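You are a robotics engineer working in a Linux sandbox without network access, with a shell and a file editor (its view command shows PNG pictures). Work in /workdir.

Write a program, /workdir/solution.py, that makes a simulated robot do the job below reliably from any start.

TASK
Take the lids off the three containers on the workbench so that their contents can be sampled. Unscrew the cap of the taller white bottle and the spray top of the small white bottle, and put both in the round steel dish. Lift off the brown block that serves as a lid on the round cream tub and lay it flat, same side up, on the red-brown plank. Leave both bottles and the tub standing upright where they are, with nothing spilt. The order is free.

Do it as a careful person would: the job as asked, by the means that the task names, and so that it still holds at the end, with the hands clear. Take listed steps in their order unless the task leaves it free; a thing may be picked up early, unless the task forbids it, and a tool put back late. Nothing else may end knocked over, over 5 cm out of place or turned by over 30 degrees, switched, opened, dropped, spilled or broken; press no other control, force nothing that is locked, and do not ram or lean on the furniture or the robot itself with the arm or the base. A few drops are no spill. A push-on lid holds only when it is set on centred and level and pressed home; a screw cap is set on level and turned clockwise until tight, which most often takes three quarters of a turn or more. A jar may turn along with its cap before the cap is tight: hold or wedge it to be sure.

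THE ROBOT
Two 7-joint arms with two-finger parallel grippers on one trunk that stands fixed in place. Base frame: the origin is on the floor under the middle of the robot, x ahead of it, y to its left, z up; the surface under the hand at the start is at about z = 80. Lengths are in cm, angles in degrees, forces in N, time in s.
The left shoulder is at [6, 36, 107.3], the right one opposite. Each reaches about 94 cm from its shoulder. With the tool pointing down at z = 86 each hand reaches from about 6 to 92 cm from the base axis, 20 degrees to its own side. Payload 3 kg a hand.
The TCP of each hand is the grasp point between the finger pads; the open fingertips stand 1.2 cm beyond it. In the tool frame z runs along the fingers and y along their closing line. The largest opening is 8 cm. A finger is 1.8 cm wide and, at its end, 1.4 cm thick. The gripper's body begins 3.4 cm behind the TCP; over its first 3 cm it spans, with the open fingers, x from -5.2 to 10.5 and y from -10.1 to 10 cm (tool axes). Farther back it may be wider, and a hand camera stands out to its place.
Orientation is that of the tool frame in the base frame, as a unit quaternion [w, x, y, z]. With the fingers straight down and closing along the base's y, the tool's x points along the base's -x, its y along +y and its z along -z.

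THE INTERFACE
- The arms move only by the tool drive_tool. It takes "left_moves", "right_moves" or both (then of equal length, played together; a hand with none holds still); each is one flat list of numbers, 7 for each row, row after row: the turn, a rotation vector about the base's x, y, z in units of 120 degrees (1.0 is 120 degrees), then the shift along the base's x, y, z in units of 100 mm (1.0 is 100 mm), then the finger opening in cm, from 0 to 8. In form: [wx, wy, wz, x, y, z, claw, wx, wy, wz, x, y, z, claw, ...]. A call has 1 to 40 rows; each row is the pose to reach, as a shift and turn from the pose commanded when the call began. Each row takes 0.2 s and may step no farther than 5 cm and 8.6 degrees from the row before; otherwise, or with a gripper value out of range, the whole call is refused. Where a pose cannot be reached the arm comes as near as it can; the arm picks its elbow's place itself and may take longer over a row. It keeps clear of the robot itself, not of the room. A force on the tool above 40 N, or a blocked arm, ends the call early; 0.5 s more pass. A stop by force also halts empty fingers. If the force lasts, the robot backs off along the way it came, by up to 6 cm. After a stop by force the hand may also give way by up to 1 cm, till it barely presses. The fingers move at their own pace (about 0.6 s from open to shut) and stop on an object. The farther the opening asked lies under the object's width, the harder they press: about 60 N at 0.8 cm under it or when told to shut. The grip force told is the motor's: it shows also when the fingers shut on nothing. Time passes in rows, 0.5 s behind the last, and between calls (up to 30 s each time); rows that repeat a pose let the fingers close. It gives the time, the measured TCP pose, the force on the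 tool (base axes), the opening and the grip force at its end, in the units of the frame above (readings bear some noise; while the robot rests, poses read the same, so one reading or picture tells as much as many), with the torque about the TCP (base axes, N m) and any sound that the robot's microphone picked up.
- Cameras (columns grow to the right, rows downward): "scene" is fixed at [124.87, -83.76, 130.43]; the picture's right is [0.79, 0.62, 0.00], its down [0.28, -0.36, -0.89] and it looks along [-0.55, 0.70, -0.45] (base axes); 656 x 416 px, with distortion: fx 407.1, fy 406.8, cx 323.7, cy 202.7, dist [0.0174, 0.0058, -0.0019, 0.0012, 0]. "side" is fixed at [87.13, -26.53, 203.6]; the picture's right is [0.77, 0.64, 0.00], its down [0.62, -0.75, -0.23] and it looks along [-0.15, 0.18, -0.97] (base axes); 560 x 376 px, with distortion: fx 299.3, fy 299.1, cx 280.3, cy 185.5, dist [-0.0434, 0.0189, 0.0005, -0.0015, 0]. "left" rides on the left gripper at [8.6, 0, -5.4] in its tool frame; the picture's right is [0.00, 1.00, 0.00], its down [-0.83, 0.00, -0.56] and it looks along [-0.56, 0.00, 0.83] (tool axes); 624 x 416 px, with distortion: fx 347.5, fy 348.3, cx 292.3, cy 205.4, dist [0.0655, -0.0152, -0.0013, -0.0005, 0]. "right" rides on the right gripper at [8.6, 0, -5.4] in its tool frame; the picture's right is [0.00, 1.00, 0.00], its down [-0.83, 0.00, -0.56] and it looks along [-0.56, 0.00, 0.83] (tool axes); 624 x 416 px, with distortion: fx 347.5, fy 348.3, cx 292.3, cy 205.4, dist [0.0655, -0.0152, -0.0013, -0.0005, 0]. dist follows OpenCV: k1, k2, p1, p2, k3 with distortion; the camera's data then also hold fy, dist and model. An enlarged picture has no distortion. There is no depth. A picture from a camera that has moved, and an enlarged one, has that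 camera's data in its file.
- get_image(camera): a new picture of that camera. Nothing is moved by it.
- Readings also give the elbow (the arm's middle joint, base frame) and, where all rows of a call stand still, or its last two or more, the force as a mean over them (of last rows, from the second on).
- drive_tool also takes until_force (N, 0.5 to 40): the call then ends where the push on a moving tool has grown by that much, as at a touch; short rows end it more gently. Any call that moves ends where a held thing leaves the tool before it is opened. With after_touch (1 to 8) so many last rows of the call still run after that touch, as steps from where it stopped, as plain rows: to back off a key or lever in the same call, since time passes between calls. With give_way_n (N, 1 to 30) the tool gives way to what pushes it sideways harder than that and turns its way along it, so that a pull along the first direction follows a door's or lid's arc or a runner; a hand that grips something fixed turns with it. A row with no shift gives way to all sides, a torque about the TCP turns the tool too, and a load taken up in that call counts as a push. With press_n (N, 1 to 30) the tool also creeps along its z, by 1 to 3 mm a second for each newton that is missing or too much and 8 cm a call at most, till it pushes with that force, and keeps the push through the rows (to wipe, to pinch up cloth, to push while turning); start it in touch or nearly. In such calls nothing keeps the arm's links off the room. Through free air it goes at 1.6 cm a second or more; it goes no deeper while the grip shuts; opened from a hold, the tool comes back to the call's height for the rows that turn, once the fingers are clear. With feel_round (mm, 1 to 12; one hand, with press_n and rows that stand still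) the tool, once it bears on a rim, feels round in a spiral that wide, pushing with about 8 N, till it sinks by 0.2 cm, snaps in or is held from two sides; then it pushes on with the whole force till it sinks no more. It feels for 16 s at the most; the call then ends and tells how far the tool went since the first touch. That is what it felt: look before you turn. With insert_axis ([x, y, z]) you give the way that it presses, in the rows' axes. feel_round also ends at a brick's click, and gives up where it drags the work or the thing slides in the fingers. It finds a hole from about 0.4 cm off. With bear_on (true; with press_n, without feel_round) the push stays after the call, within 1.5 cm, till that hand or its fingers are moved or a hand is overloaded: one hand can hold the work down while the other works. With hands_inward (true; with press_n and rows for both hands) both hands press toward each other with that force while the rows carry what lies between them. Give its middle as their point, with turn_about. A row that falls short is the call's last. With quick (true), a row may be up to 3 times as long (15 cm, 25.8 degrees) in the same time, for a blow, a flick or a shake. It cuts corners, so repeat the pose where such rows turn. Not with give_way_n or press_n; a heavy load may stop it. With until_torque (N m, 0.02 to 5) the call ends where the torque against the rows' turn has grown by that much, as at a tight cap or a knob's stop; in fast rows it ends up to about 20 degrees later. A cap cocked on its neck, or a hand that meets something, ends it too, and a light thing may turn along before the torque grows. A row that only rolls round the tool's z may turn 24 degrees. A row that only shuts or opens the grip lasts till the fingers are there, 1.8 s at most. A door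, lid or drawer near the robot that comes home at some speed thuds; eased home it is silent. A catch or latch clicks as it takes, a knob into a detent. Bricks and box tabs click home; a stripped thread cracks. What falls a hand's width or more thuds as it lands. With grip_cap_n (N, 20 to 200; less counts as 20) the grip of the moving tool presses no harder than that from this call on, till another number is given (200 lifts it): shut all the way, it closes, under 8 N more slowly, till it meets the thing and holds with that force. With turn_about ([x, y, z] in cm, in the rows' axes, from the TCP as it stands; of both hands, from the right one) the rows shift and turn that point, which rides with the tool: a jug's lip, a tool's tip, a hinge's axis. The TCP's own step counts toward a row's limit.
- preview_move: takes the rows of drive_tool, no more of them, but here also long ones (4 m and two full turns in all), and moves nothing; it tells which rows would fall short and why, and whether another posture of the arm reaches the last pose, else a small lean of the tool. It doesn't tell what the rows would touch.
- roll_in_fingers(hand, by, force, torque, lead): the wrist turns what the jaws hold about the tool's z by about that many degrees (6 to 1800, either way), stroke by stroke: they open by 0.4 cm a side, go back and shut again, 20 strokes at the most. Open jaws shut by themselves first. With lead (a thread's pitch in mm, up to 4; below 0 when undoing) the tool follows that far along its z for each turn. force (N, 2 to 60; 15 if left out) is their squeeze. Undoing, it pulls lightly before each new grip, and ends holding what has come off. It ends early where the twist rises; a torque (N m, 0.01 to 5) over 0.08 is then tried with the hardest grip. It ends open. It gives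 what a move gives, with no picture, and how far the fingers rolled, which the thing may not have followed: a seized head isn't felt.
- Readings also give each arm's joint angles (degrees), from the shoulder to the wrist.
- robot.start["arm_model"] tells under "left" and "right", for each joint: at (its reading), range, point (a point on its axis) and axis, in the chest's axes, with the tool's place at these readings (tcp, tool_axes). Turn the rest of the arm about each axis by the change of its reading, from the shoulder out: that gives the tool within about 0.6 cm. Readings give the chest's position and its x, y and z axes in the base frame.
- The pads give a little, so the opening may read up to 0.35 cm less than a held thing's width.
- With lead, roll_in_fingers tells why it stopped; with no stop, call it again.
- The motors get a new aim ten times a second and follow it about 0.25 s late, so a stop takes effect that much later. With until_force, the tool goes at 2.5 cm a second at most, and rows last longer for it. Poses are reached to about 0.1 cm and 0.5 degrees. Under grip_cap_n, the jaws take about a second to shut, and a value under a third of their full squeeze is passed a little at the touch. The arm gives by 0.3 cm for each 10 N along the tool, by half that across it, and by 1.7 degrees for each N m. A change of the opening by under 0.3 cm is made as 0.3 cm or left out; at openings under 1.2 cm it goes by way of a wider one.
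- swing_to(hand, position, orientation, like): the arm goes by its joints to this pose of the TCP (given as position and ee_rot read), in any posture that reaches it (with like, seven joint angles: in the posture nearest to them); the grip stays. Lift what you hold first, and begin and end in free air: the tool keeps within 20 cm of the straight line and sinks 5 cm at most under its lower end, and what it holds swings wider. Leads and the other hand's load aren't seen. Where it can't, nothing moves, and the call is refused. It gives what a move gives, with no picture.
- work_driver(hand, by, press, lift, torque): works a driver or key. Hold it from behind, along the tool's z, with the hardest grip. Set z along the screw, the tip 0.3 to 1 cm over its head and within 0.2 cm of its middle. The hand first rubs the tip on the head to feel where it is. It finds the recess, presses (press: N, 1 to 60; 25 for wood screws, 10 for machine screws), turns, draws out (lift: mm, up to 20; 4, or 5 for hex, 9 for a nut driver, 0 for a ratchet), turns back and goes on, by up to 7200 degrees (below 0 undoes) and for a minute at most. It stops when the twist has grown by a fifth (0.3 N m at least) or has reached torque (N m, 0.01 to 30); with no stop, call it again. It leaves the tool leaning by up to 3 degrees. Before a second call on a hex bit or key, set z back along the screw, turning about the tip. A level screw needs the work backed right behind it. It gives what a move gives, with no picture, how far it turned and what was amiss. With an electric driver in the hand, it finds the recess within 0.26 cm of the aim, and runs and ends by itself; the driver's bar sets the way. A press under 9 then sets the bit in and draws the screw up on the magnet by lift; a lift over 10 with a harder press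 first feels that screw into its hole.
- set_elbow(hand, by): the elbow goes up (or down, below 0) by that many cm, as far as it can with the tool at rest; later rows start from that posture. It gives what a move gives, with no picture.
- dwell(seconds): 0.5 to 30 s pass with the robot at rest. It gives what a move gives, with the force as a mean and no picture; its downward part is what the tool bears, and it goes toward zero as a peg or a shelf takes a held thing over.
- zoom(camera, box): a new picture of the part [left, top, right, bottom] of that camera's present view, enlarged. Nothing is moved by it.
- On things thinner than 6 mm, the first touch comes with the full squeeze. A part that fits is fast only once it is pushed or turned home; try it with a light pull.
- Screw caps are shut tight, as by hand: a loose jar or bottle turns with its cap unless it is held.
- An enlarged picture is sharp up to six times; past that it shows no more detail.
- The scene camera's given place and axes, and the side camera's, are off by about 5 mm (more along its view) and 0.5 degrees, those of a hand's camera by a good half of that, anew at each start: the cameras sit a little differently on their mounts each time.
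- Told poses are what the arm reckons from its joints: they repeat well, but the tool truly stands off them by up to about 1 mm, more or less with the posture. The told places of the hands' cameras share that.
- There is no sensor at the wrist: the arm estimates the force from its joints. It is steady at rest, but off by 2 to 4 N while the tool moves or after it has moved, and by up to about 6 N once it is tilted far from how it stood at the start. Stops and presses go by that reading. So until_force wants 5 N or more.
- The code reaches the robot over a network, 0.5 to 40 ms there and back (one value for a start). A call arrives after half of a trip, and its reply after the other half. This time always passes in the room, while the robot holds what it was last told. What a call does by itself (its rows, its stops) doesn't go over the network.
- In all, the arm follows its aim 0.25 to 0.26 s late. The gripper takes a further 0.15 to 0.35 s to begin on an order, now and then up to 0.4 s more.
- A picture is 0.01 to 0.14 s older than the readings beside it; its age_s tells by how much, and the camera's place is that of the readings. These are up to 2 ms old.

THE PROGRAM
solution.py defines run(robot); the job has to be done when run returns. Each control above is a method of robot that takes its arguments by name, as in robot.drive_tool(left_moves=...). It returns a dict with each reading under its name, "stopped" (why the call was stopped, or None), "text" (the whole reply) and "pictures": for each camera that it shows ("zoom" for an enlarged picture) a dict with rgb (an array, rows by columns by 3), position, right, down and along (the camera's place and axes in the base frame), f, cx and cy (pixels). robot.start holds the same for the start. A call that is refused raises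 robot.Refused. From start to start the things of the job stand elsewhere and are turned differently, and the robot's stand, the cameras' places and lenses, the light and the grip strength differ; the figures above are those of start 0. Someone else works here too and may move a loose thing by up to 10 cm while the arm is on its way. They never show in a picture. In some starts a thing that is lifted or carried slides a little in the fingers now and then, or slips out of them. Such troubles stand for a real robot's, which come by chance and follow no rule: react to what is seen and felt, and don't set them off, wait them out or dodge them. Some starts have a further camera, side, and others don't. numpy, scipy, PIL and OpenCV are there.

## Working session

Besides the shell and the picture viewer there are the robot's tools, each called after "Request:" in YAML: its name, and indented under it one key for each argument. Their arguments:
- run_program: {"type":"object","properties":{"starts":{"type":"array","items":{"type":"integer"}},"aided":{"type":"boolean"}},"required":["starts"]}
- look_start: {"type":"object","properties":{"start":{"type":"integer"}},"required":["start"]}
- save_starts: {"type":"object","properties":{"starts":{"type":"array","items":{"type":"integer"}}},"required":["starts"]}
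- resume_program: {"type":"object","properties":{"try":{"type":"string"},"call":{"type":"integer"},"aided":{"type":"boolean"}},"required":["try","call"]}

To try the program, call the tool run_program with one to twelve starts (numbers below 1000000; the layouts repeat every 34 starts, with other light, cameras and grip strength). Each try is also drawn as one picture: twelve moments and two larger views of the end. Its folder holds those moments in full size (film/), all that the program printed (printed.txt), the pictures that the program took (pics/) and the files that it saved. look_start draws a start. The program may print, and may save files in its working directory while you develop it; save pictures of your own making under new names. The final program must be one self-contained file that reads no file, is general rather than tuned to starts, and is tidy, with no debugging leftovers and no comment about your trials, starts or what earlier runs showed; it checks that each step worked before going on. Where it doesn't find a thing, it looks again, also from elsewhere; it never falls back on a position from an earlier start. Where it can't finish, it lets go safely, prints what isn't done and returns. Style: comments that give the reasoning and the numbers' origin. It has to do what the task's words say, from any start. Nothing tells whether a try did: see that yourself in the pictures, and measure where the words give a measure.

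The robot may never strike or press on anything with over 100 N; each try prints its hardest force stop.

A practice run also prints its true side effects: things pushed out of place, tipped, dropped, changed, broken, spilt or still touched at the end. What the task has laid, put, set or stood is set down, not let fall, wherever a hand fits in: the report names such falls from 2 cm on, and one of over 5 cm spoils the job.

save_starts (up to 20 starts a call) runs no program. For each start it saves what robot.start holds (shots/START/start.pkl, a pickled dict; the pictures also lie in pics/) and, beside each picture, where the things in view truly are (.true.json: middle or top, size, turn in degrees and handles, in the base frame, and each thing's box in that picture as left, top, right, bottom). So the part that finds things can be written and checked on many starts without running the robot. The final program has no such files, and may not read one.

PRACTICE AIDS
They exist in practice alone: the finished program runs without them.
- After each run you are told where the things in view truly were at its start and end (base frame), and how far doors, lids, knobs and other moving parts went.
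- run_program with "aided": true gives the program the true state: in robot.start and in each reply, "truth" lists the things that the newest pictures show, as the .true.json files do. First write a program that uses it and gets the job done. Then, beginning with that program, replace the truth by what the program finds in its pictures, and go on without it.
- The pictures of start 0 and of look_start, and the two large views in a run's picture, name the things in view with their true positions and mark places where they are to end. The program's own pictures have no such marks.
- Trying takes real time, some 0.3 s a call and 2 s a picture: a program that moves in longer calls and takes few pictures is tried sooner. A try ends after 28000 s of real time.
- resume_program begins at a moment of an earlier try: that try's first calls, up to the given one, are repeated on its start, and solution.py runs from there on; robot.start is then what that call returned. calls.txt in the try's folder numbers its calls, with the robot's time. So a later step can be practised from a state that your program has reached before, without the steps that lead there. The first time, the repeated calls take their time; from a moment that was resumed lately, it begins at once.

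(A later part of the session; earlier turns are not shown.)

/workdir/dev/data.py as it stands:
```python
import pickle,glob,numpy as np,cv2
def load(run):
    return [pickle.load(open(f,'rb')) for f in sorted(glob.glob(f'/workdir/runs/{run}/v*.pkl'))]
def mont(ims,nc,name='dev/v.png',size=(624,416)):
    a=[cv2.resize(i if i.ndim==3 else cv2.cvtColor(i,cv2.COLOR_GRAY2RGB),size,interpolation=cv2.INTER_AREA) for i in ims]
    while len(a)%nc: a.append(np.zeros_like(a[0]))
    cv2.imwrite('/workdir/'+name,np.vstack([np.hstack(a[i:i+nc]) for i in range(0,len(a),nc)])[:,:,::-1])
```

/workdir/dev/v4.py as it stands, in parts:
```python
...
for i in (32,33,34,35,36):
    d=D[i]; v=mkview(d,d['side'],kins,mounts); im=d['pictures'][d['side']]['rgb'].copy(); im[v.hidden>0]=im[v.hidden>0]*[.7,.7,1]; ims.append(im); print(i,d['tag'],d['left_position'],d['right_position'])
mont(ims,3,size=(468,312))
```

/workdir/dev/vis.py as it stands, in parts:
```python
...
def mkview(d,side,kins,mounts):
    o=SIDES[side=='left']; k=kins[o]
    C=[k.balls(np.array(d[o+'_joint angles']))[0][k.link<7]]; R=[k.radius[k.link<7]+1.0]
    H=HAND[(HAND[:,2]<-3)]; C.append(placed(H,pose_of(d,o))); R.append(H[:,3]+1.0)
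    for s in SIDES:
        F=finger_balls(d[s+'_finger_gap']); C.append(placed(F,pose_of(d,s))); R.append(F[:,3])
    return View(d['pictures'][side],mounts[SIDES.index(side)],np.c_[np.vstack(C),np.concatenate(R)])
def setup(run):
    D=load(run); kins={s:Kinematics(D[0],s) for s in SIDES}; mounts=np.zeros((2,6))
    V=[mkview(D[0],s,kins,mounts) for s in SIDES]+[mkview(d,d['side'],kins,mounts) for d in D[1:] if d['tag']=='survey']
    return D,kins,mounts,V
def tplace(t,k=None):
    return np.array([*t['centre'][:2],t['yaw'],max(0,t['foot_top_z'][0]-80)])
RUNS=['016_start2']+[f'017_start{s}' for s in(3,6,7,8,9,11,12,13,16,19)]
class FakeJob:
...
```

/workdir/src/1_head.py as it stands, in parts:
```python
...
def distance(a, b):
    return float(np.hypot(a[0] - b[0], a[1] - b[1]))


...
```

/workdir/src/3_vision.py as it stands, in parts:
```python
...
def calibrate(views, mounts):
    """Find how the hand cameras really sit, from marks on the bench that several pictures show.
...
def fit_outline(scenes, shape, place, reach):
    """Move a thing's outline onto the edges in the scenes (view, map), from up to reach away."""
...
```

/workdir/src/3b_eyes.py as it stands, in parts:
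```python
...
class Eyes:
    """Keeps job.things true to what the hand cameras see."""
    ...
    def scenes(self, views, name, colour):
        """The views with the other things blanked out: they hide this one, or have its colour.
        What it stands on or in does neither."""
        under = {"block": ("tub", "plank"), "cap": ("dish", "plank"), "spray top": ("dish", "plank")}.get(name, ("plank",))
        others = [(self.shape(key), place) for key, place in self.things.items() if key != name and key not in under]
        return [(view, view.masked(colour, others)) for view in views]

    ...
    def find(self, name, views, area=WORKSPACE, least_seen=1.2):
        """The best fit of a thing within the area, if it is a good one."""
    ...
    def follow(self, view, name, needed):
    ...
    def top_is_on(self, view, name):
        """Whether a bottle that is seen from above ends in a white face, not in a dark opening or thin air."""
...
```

```bash
cd /workdir && cat > dev/v6.py <<'EOF'
from vis import *
rng=np.random.default_rng(0)
def state(j,e,A):
    j.things.clear(); j.opened.clear(); j.lost.clear()
    for n in ("plank", "tall bottle", "dish", "spray bottle", "tub", "block"):
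        p=tplace(A[n]); p[3]=min((0,PLANK[2],TUB_HEIGHT),key=lambda f:abs(f-p[3])); p[:2]+=rng.normal(0,.15,2); j.things[n]=p
    for n,b in BOTTLES.items():
        if b.lid in A and distance(A[b.lid]['centre'],A[n]['centre'])>2: j.opened.add(n)
if __name__=='__main__':
  for run in RUNS[int(sys.argv[1])::2]:
    D,kins,mounts,V=setup(run); calibrate(V,mounts); j=FakeJob(); e=Eyes(j); print(run); out=''
    for i,d in enumerate(D):
        if i==0 or d['tag'] in('survey','carried'): continue
        A=d['all']; state(j,e,A); need=d['tag']; v=mkview(d,d['side'],kins,mounts)
        held='block' if d['right_finger_force']>8 and 5.5<d['right_finger_gap']<6.6 else None
        if held: j.things['block']=tplace(A['block'])
        before=dict(j.things); t=time.time()
        for name in sorted(j.things,key=lambda k:k!=need):
            if name==held: continue
            e.last_fits=None; e.follow(v,name,name==need)
            f=e.last_fits[0] if e.last_fits else None
            err=distance(j.things[name],A[name]['centre'])
            if name==need:
                out+=f" {i}{d['side'][0]}:{name[:2]}{'o'*(name in j.opened)} {err:.2f}/{f.support if f else -1:.2f}/{f.seen if f else -1:.1f}"+(' LOST' if name in j.lost else '')
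            elif name in j.lost or j.things[name] is not before[name]:
                out+=f" [{i} {name} {'LOST' if name in j.lost else 'moved'} {err:.1f}]"
        if time.time()-t>1.5: out+=f' ({time.time()-t:.0f}s)'
    print(out,flush=True)
EOF
cd dev && (python v6.py 0 > o0.txt 2>&1 & python v6.py 1 > o1.txt 2>&1; wait; cat o0.txt o1.txt)
```

```text
016_start2
 7r:pl 0.08/1.00/1.0 8r:bl 0.07/0.98/1.0 9r:bl 0.05/1.00/1.0 10r:bl 0.02/1.00/1.0 11r:pl 0.33/0.00/0.0 12r:bl 0.09/1.00/1.0 13l:di 0.16/1.00/1.0 14l:ta 0.15/1.00/1.0 15l:ta 0.13/0.94/1.0 16l:ta 0.17/0.91/0.9 17r:ta 0.07/0.75/0.7 18l:ta 0.10/1.00/0.4 19l:ta 0.14/1.00/0.4 20l:di 0.13/0.94/0.6 21l:di 0.22/1.00/1.0 22l:sp 0.16/0.99/1.0 23l:sp 0.15/1.00/1.0 24l:sp 0.18/0.96/0.9 26l:sp 0.14/1.00/1.0 27l:sp 0.14/0.92/1.0 28l:sp 0.16/0.90/1.0 29r:sp 0.11/0.93/0.9 30l:sp 0.36/0.80/0.5 31l:sp 0.05/1.00/0.5 32l:di 0.07/0.93/0.7 33l:spo 0.17/0.97/1.0 34l:spo 0.17/0.97/1.0 35l:spo 0.16/0.90/1.0 37l:spo 0.18/1.00/1.0 38l:di 0.23/1.00/1.0 39l:tao 0.11/0.99/1.0 40l:spo 0.16/0.95/1.0 41r:tu 0.12/1.00/1.0 42r:bl 0.55/0.99/1.0
017_start6
 7r:pl 0.09/1.00/1.0 8r:bl 0.12/1.00/1.0 9r:bl 0.05/1.00/1.0 10r:bl 0.13/1.00/1.0 11r:pl 0.22/1.00/0.1 12r:bl 0.30/0.98/1.0 13l:di 0.10/1.00/1.0 14l:ta 0.17/0.97/1.0 15l:ta 0.09/0.95/1.0 16l:ta 0.08/0.99/1.0 18l:ta 0.02/0.94/1.0 19l:ta 0.10/0.91/1.0 20l:ta 0.10/0.91/0.9 21r:ta 0.09/0.99/0.8 22l:ta 0.17/1.00/0.4 23l:ta 0.35/1.00/0.5 24l:di 0.19/0.92/0.6 25l:tao 0.17/0.98/1.0 26l:tao 0.16/1.00/1.0 27l:tao 0.13/0.94/1.0 29l:tao 0.12/1.00/1.0 30l:di 0.13/1.00/1.0 31l:sp 0.13/0.98/1.0 32l:sp 0.07/0.99/1.0 33l:sp 0.08/1.00/1.0 34r:sp 0.09/0.94/0.7 35l:sp 0.24/0.89/0.5 36l:sp 0.24/0.92/0.5 37l:di 0.06/1.00/0.7 38l:di 0.17/1.00/1.0 39l:tao 0.09/0.97/1.0 40l:spo 0.17/0.99/1.0 41r:tu 0.15/1.00/1.0 42r:bl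 0.44/0.93/1.0
017_start8
 7r:pl 0.10/1.00/1.0 8r:bl 0.18/1.00/1.0 9r:bl 0.11/1.00/0.9 10r:bl 0.17/1.00/0.8 11r:pl 0.03/1.00/0.1 12r:bl 0.22/0.99/1.0 13l:di 0.19/1.00/1.0 14l:ta 0.07/1.00/0.9 15l:ta 0.12/1.00/1.0 16l:ta 0.12/1.00/0.9 17r:ta 0.12/0.94/0.7 18l:ta 0.06/1.00/0.3 19l:ta 0.08/1.00/0.3 20l:di 0.12/0.94/0.7 21l:di 0.18/1.00/1.0 22l:sp 0.07/1.00/1.0 23l:sp 0.10/1.00/1.0 24l:sp 0.09/0.98/1.0 26l:sp 0.09/1.00/1.0 27l:sp 0.10/0.98/1.0 28l:sp 0.10/0.99/1.0 29r:sp 0.19/0.96/0.8 30l:sp 0.20/0.84/0.5 31l:sp 0.07/0.98/0.5 32l:di 0.13/0.97/0.7 33l:spo 0.10/0.94/1.0 34l:spo 0.09/1.00/1.0 35l:spo 0.07/1.00/1.0 37l:spo 0.03/1.00/1.0 38l:di 0.17/1.00/1.0 39l:tao 0.02/1.00/1.0 40l:spo 0.06/1.00/1.0 41r:tu 0.12/1.00/1.0 42r:bl 0.40/0.95/1.0
017_start11
 7r:pl 0.19/1.00/1.0 8r:bl 0.07/0.98/1.0 9r:bl 0.07/1.00/1.0 10r:bl 0.09/0.99/0.9 11r:pl 0.19/0.00/0.0 12r:bl 0.27/1.00/1.0 13l:di 0.23/1.00/1.0 14l:ta 0.11/1.00/1.0 15l:ta 0.09/1.00/1.0 16l:ta 0.08/1.00/1.0 18l:ta 0.12/1.00/1.0 19l:ta 0.19/1.00/0.9 20l:ta 0.18/1.00/0.9 21r:ta 0.11/0.79/0.7 22l:ta 0.09/1.00/0.4 23l:ta 0.05/1.00/0.4 24l:di 0.05/0.92/0.6 25l:tao 0.11/0.98/1.0 26l:tao 0.14/1.00/1.0 27l:tao 0.15/1.00/1.0 29l:tao 0.13/1.00/1.0 30l:di 0.18/1.00/1.0 31l:sp 0.07/0.98/1.0 32l:sp 0.11/0.98/1.0 33l:sp 0.15/0.96/1.0 34r:sp 0.10/0.98/0.9 35l:sp 0.09/0.81/0.5 36l:sp 0.02/1.00/0.5 37l:di 0.07/0.94/0.7 38l:di 0.26/1.00/1.0 39l:tao 0.10/0.99/1.0 40l:spo 0.11/0.98/1.0 41r:tu 0.20/1.00/1.0 42r:bl 0.41/0.98/1.0
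017_start13
 7r:pl 0.04/1.00/1.0 8r:bl 0.17/1.00/1.0 9r:bl 0.17/1.00/0.5 10r:bl 0.29/1.00/0.8 11r:pl 0.33/1.00/0.1 12r:bl 0.10/1.00/0.4 13l:di 0.10/1.00/1.0 14l:ta 0.09/0.93/1.0 15l:ta 0.04/1.00/1.0 16l:ta 0.05/0.99/1.0 18l:ta 0.07/1.00/1.0 19l:ta 0.10/0.87/1.0 20l:ta 0.10/0.88/0.9 21r:ta 0.09/0.90/0.8 22l:ta 0.01/1.00/0.3 23l:ta 0.03/1.00/0.3 24l:di 0.03/0.86/0.7 25l:tao 0.05/0.99/0.8 26l:tao 0.04/1.00/1.0 27l:tao 0.05/1.00/1.0 29l:tao 0.03/1.00/1.0 30l:di 0.16/1.00/1.0 31l:sp 0.13/0.90/1.0 32l:sp 0.09/0.93/1.0 33l:sp 0.07/1.00/1.0 35l:sp 0.07/0.93/1.0 36l:sp 0.12/0.94/1.0 37l:sp 0.14/1.00/0.7 38r:sp 0.03/0.94/0.9 39l:sp 0.13/1.00/0.2 40l:sp 0.11/1.00/0.2 41l:di 0.15/0.94/0.7 42l:spo 0.15/0.93/1.0 43l:spo 0.18/0.93/1.0 44l:spo 0.16/0.92/1.0 45l:spo 0.17/0.97/1.0 46l:spo 0.16/0.94/1.0 [46 block moved 6.1] 47l:di 0.11/0.98/1.0 48l:tao 0.17/0.98/1.0 49l:spo 0.16/0.96/1.0 [49 block moved 2.1] 50r:tu 0.07/1.00/1.0 51r:bl 0.43/0.99/1.0
017_start19
 7r:pl 0.10/1.00/1.0 8r:bl 0.09/1.00/1.0 9r:bl 0.10/1.00/1.0 10r:bl 0.12/1.00/0.9 11r:pl 0.22/1.00/0.1 12r:bl 0.39/1.00/1.0 13l:di 0.18/1.00/1.0 14l:ta 0.15/1.00/1.0 15l:ta 0.13/1.00/1.0 [15 block moved 2.0] 16l:ta 0.13/1.00/0.9 17r:ta 0.08/0.72/0.8 18l:ta 0.09/1.00/0.4 19l:ta 0.13/1.00/0.4 20l:di 0.13/0.92/0.7 21l:di 0.12/1.00/1.0 22l:sp 0.15/1.00/1.0 23l:sp 0.13/1.00/1.0 24l:sp 0.07/1.00/0.9 26l:sp 0.14/1.00/1.0 27l:sp 0.17/0.98/1.0 28l:sp 0.15/0.99/1.0 29r:sp 0.07/0.79/0.9 30l:sp 0.17/0.89/0.5 31l:sp 0.13/1.00/0.5 32l:di 0.04/0.81/0.7 33l:spo 0.14/0.99/1.0 34l:spo 0.12/1.00/1.0 35l:spo 0.08/0.93/1.0 37l:spo 0.07/1.00/1.0 38l:di 0.13/1.00/1.0 39l:tao 0.13/1.00/1.0 40l:spo 0.11/1.00/1.0 41r:tu 0.21/1.00/1.0 42r:bl 0.06/1.00/1.0
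017_start3
 7r:pl 0.05/1.00/1.0 8r:bl 0.07/1.00/1.0 9r:bl 0.12/1.00/1.0 10r:bl 0.10/0.99/1.0 11r:pl 0.33/1.00/0.1 12r:bl 0.30/0.97/1.0 13l:di 0.29/1.00/1.0 14l:ta 0.11/0.96/0.8 15l:ta 0.12/0.90/0.9 16l:ta 0.14/0.88/0.7 17r:ta 0.16/0.94/0.7 18l:ta 0.08/1.00/0.4 19l:ta 0.08/1.00/0.4 20l:di 0.11/0.94/0.7 21l:di 0.27/1.00/1.0 22l:sp 0.07/0.89/1.0 23l:sp 0.12/0.86/1.0 24l:sp 0.14/0.90/1.0 25r:sp 0.18/0.88/0.9 26l:sp 0.15/0.83/0.5 27l:sp 0.06/0.98/0.5 28l:di 0.17/0.99/0.7 29l:di 0.25/1.00/1.0 30l:tao 0.14/0.96/0.8 31l:spo 0.06/0.83/1.0 32r:tu 0.16/1.00/1.0 33r:bl 0.42/0.96/1.0
017_start7
 7r:pl 0.11/1.00/1.0 8r:bl 0.11/0.97/1.0 9r:bl 0.09/1.00/1.0 10r:bl 0.09/1.00/1.0 11r:pl 0.23/0.00/0.0 12r:bl 0.21/1.00/1.0 13l:di 0.24/1.00/1.0 14l:ta 0.02/0.97/1.0 15l:ta 0.03/1.00/1.0 16l:ta 0.07/1.00/1.0 18l:ta 0.05/1.00/1.0 19l:ta 0.07/0.96/1.0 20l:ta 0.07/0.97/1.0 21r:ta 0.12/0.88/0.7 22l:ta 0.11/1.00/0.3 23l:ta 0.06/1.00/0.3 24l:di 0.06/0.93/0.7 25l:tao 0.04/0.99/1.0 26l:tao 0.09/1.00/1.0 27l:tao 0.06/0.99/1.0 29l:tao 0.07/1.00/1.0 30l:di 0.24/1.00/1.0 31l:sp 0.04/1.00/1.0 32l:sp 0.01/0.99/1.0 33l:sp 0.01/0.99/1.0 34r:sp 0.16/0.96/0.9 35l:sp 0.13/0.00/0.0 36l:sp 0.14/0.81/0.3 37l:di 0.08/0.96/0.7 38l:di 0.17/1.00/1.0 39l:tao 0.07/1.00/1.0 40l:spo 0.02/1.00/1.0 41r:tu 0.17/0.99/1.0 42r:bl 0.26/1.00/1.0
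017_start9
 7r:pl 0.17/1.00/1.0 8r:bl 0.13/0.99/1.0 9r:bl 0.15/1.00/1.0 10r:bl 0.17/1.00/0.9 11r:pl 0.32/0.00/0.0 12r:bl 0.28/0.99/1.0 13l:di 0.23/1.00/1.0 14l:ta 0.18/0.92/1.0 15l:ta 0.17/0.95/0.9 16l:ta 0.17/0.96/0.9 17r:ta 0.10/0.79/0.7 18l:ta 0.14/1.00/0.4 19l:ta 0.23/1.00/0.4 20l:di 0.11/0.92/0.6 21l:di 0.26/1.00/1.0 22l:sp 0.15/0.99/1.0 23l:sp 0.12/0.92/1.0 24l:sp 0.13/0.90/1.0 25r:sp 0.17/0.99/0.9 26l:sp 0.20/0.84/0.5 27l:sp 0.12/1.00/0.5 28l:di 0.15/0.93/0.7 29l:di 0.21/1.00/1.0 30l:tao 0.22/0.98/1.0 31l:spo 0.22/0.98/1.0 32r:tu 0.22/1.00/1.0 33r:bl 0.32/0.95/1.0
017_start12
 7r:pl 0.07/1.00/1.0 8r:bl 0.05/0.98/1.0 9r:bl 0.05/1.00/1.0 10r:bl 0.06/1.00/1.0 11r:pl 0.21/1.00/0.1 12r:bl 0.21/0.97/1.0 13l:di 0.16/1.00/1.0 14l:ta 0.10/1.00/1.0 15l:ta 0.11/0.95/1.0 16l:ta 0.13/0.98/1.0 17r:ta 0.08/0.75/0.7 18l:ta 0.10/1.00/0.3 19l:ta 0.09/0.97/0.3 20l:di 0.12/0.94/0.7 21l:di 0.13/1.00/1.0 22l:sp 0.12/1.00/1.0 [22 block moved 6.3] 23l:sp 0.10/1.00/1.0 24l:sp 0.08/1.00/1.0 26l:sp 0.06/1.00/1.0 27l:sp 0.08/1.00/1.0 28l:sp 0.12/1.00/0.9 29r:sp 0.19/1.00/0.6 30l:sp 0.07/0.97/0.3 31l:sp 0.08/1.00/0.3 32l:di 0.16/0.93/0.8 33l:spo 0.07/1.00/1.0 34l:spo 0.06/1.00/1.0 35l:spo 0.02/0.96/1.0 37l:spo 0.08/1.00/1.0 38l:di 0.21/1.00/1.0 39l:tao 0.08/0.99/1.0 40l:spo 0.12/0.98/1.0 41r:tu 0.14/1.00/1.0 42r:bl 0.32/0.98/1.0
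017_start16
 7r:pl 0.14/1.00/1.0 8r:bl 0.09/0.99/1.0 9r:bl 0.12/1.00/1.0 10r:bl 0.09/1.00/1.0 11r:pl 0.22/0.00/0.0 12r:bl 0.06/1.00/1.0 13l:di 0.34/1.00/1.0 14l:ta 0.21/1.00/0.9 15l:ta 0.22/0.95/1.0 16l:ta 0.21/0.96/1.0 17r:ta 0.21/0.83/0.7 18l:ta 0.19/1.00/0.3 19l:ta 0.15/1.00/0.3 20l:di 0.16/0.94/0.7 21l:di 0.31/1.00/1.0 22l:sp 0.25/1.00/1.0 23l:sp 0.19/1.00/1.0 24l:sp 0.16/1.00/1.0 26l:sp 0.14/1.00/1.0 27l:sp 0.19/0.97/1.0 28l:sp 0.19/0.98/1.0 29r:sp 0.29/0.94/0.9 30l:sp 0.16/0.83/0.4 31l:sp 0.15/1.00/0.4 32l:di 0.10/0.95/0.7 33l:spo 0.24/1.00/1.0 34l:spo 0.24/1.00/1.0 35l:spo 0.20/0.98/1.0 37l:spo 0.26/1.00/1.0 38l:di 0.35/1.00/1.0 39l:tao 0.15/0.97/0.9 40l:spo 0.24/1.00/1.0 41r:tu 0.16/1.00/1.0 42r:bl 0.60/0.95/1.0
```

```bash
cd /workdir/dev && python -c "
from data import *
ims=[]
for r,ks in (('017_start7',(9,11,12,24,37,38)),('017_start12',(11,20,32))):
    D=load(r); ims+=[D[k]['pictures'][D[k]['side']]['rgb'] for k in ks]
mont(ims,3,size=(468,312))"
```

```text
(no output)
```

View /workdir/dev/v.png

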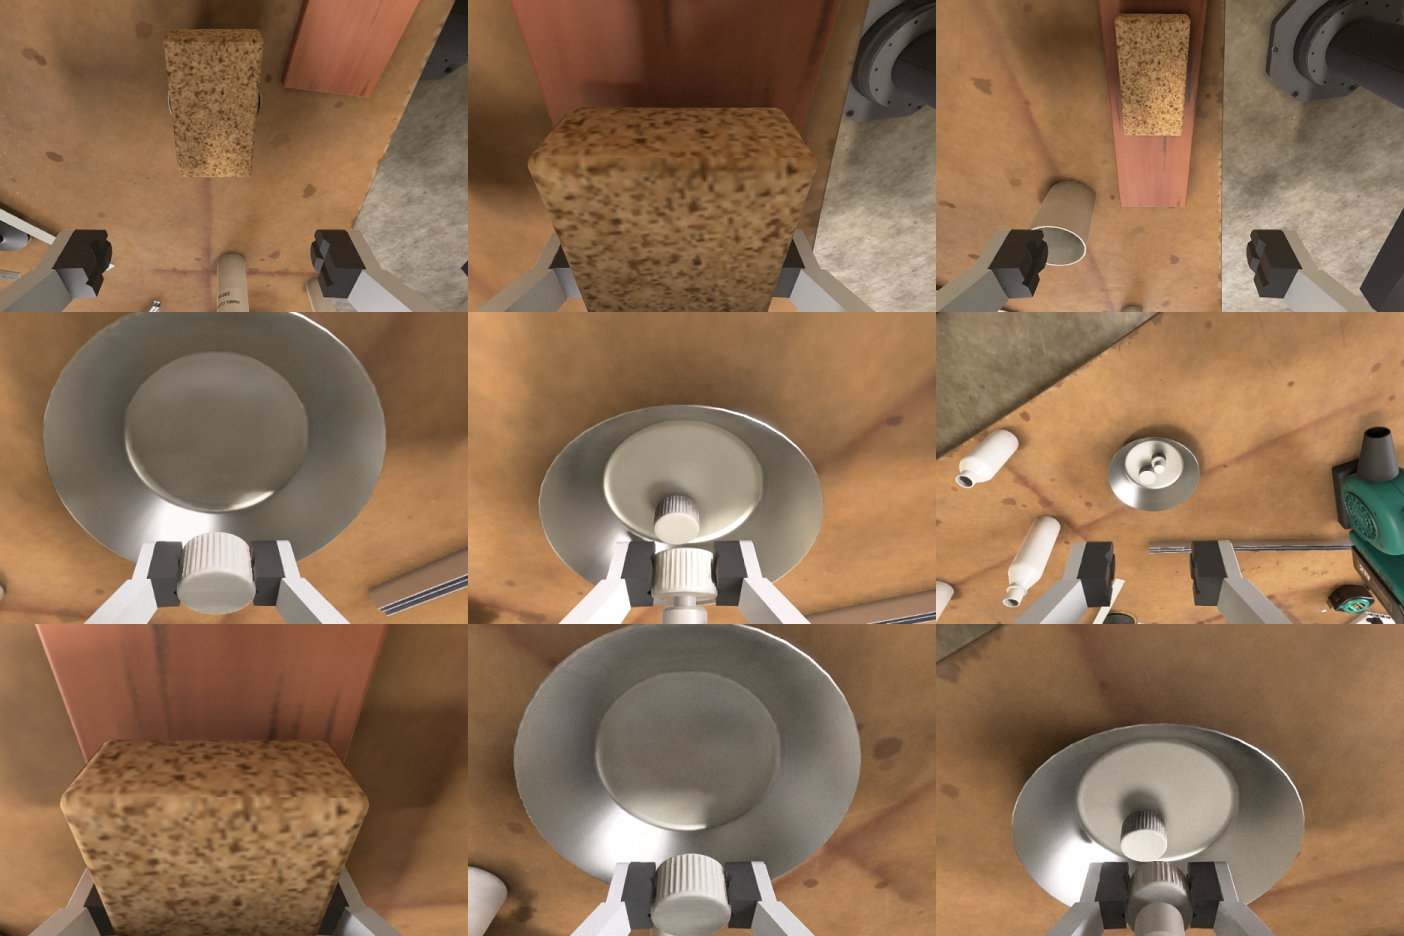

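```bash
cd /workdir && cat > dev/v7.py <<'EOF'
from v6 import *
for run in RUNS[int(sys.argv[1])::2]:
    D,kins,mounts,V=setup(run); calibrate(V,mounts); j=FakeJob(); e=Eyes(j); out=run; on={True:[],False:[]}; o2=''
    for i,d in enumerate(D):
        if i==0 or d['tag'] in('survey','carried'): continue
        A=d['all']; state(j,e,A); need=d['tag']; v=mkview(d,d['side'],kins,mounts)
        if need in BOTTLES and d['left_position'][2]>109 and d['side']=='left':
            e.follow(v,need,True); e.top_is_on(v,need); on[need not in j.opened].append(f'{need[0]}{e.ratio:.2f}')
        if need=='dish':
            e.follow(v,need,True); o2+=f"\n  {i} z{d['left_position'][2]-80:.0f}"
            for lid in TOPS:
                isin=distance(A[lid]['centre'],A['dish']['centre'])<5 and A[lid]['foot_top_z'][0]<81
                f=e.find(lid,[v],j.things['dish'][:2]+[[-3.6],[3.6]],least_seen=0.5)
                fits=[g for g in e.last_fits if g.place[3]>0]
                good=[g.support for g in fits if isin and distance(g.place,A[lid]['centre'])<0.7]
                bad=[g.support for g in fits if not(isin and distance(g.place,A[lid]['centre'])<0.7)]
                o2+=f" {lid[:3]} {'in t%d'%A[lid]['tilt'] if isin else '--'} good {max(good,default=0):.2f} bad {max(bad,default=0):.2f}"
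                if isin:
                    sh=replace(SHAPES[lid][0],colour='grey'); p=tplace(A[lid]); p[3]=DISH_FLOOR; p[:2]+=rng.normal(0,.2,2)
                    g=fit_outline(e.scenes([v],lid,'grey'),sh,p,0.8); o2+=f" direct {g.support:.2f} {distance(g.place,A[lid]['centre']):.2f}"
    print(out,'shut',*on[True],'open',*on[False],o2,flush=True)
EOF
cd dev && (python v7.py 0 > o0.txt 2>&1 & python v7.py 1 > o1.txt 2>&1; wait; cat o0.txt; grep -v '^  ' o1.txt)
```

```text
016_start2 shut t1.07 t0.95 t0.94 s1.05 s0.97 s0.97 open s0.00 t0.37 s-0.00 
  13 z30 cap -- good 0.00 bad 0.37 spr -- good 0.00 bad 0.39
  20 z7 cap -- good 0.00 bad 0.34 spr -- good 0.00 bad 0.32
  21 z30 cap in t0 good 0.84 bad 0.71 direct 0.84 0.14 spr -- good 0.00 bad 0.68
  32 z7 cap in t0 good 0.00 bad 0.51 direct 0.45 0.15 spr -- good 0.00 bad 0.53
  38 z30 cap in t0 good 0.91 bad 0.67 direct 0.84 0.13 spr in t0 good 0.00 bad 0.69 direct 0.57 0.44
017_start6 shut t1.01 t0.91 t0.90 s1.09 s0.99 s1.00 open t0.37 t0.40 s-0.04 
  13 z30 cap -- good 0.00 bad 0.32 spr -- good 0.00 bad 0.39
  24 z7 cap -- good 0.00 bad 0.20 spr -- good 0.00 bad 0.26
  30 z30 cap in t0 good 0.87 bad 0.77 direct 0.88 0.14 spr -- good 0.00 bad 0.62
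  37 z7 cap in t0 good 0.54 bad 0.62 direct 0.59 0.05 spr -- good 0.00 bad 0.43
  38 z30 cap in t0 good 0.76 bad 0.56 direct 0.76 0.06 spr in t0 good 0.65 bad 0.74 direct 0.81 0.09
017_start8 shut t1.06 t0.88 t0.88 s1.00 s0.98 s0.90 open s-0.00 t0.41 s-0.01 
  13 z30 cap -- good 0.00 bad 0.33 spr -- good 0.00 bad 0.40
  20 z7 cap -- good 0.00 bad 0.33 spr -- good 0.00 bad 0.35
  21 z30 cap in t0 good 0.80 bad 0.67 direct 0.79 0.10 spr -- good 0.00 bad 0.70
  32 z7 cap in t0 good 0.76 bad 0.41 direct 0.76 0.08 spr -- good 0.00 bad 0.53
  38 z30 cap in t0 good 0.76 bad 0.81 direct 0.71 0.88 spr in t0 good 0.81 bad 0.70 direct 0.81 0.01
017_start11 shut t1.16 t0.98 t1.00 s1.17 s1.00 s1.00 open t0.40 t0.40 s0.04 
  13 z30 cap -- good 0.00 bad 0.37 spr -- good 0.00 bad 0.38
  24 z7 cap -- good 0.00 bad 0.37 spr -- good 0.00 bad 0.29
  30 z30 cap in t0 good 0.83 bad 0.70 direct 0.70 1.02 spr -- good 0.00 bad 0.62
  37 z7 cap in t0 good 0.66 bad 0.55 direct 0.62 0.10 spr -- good 0.00 bad 0.48
  38 z30 cap in t0 good 0.59 bad 0.56 direct 0.68 1.05 spr in t0 good 0.71 bad 0.76 direct 0.71 0.07
017_start13 shut t1.00 t0.90 t0.89 s1.00 s0.91 s0.99 open t0.39 s-0.03 s-0.03 s-0.02 s-0.03 s-0.03 t0.41 s-0.02 
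  13 z30 cap -- good 0.00 bad 0.33 spr -- good 0.00 bad 0.39
  24 z7 cap -- good 0.00 bad 0.48 spr -- good 0.00 bad 0.35
  30 z30 cap in t0 good 0.85 bad 0.61 direct 0.85 0.12 spr -- good 0.00 bad 0.72
  41 z7 cap in t0 good 0.68 bad 0.32 direct 0.66 0.14 spr -- good 0.00 bad 0.51
  47 z30 cap in t0 good 0.84 bad 0.57 direct 0.85 0.11 spr in t0 good 0.77 bad 0.69 direct 0.77 0.05
017_start19 shut t1.22 t0.94 t0.92 s1.03 s0.96 s0.96 open s0.02 t0.40 s0.01 
  13 z30 cap -- good 0.00 bad 0.30 spr -- good 0.00 bad 0.39
  20 z7 cap -- good 0.00 bad 0.34 spr -- good 0.00 bad 0.31
  21 z30 cap in t0 good 0.86 bad 0.76 direct 0.87 0.14 spr -- good 0.00 bad 0.67
  32 z7 cap in t0 good 0.74 bad 0.60 direct 0.79 0.05 spr -- good 0.00 bad 0.44
  38 z30 cap in t0 good 0.71 bad 0.59 direct 0.71 0.09 spr in t0 good 0.81 bad 0.71 direct 0.57 0.06
017_start3 shut t1.19 t1.00 t0.97 s1.12 s1.01 s1.01 open t0.33 s0.01 
017_start7 shut t1.13 t1.02 t1.02 s1.14 s1.03 s1.04 open t0.42 t0.43 s-0.05 
017_start9 shut t1.10 t0.94 t0.94 s1.15 s0.98 s0.98 open t0.35 s-0.02 
017_start12 shut t1.11 t0.97 t0.98 s1.06 s1.00 s1.00 open s-0.02 t0.35 s0.01 
017_start16 shut t1.24 t1.01 t1.02 s1.13 s1.02 s1.02 open s0.02 t0.39 s0.02 
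```

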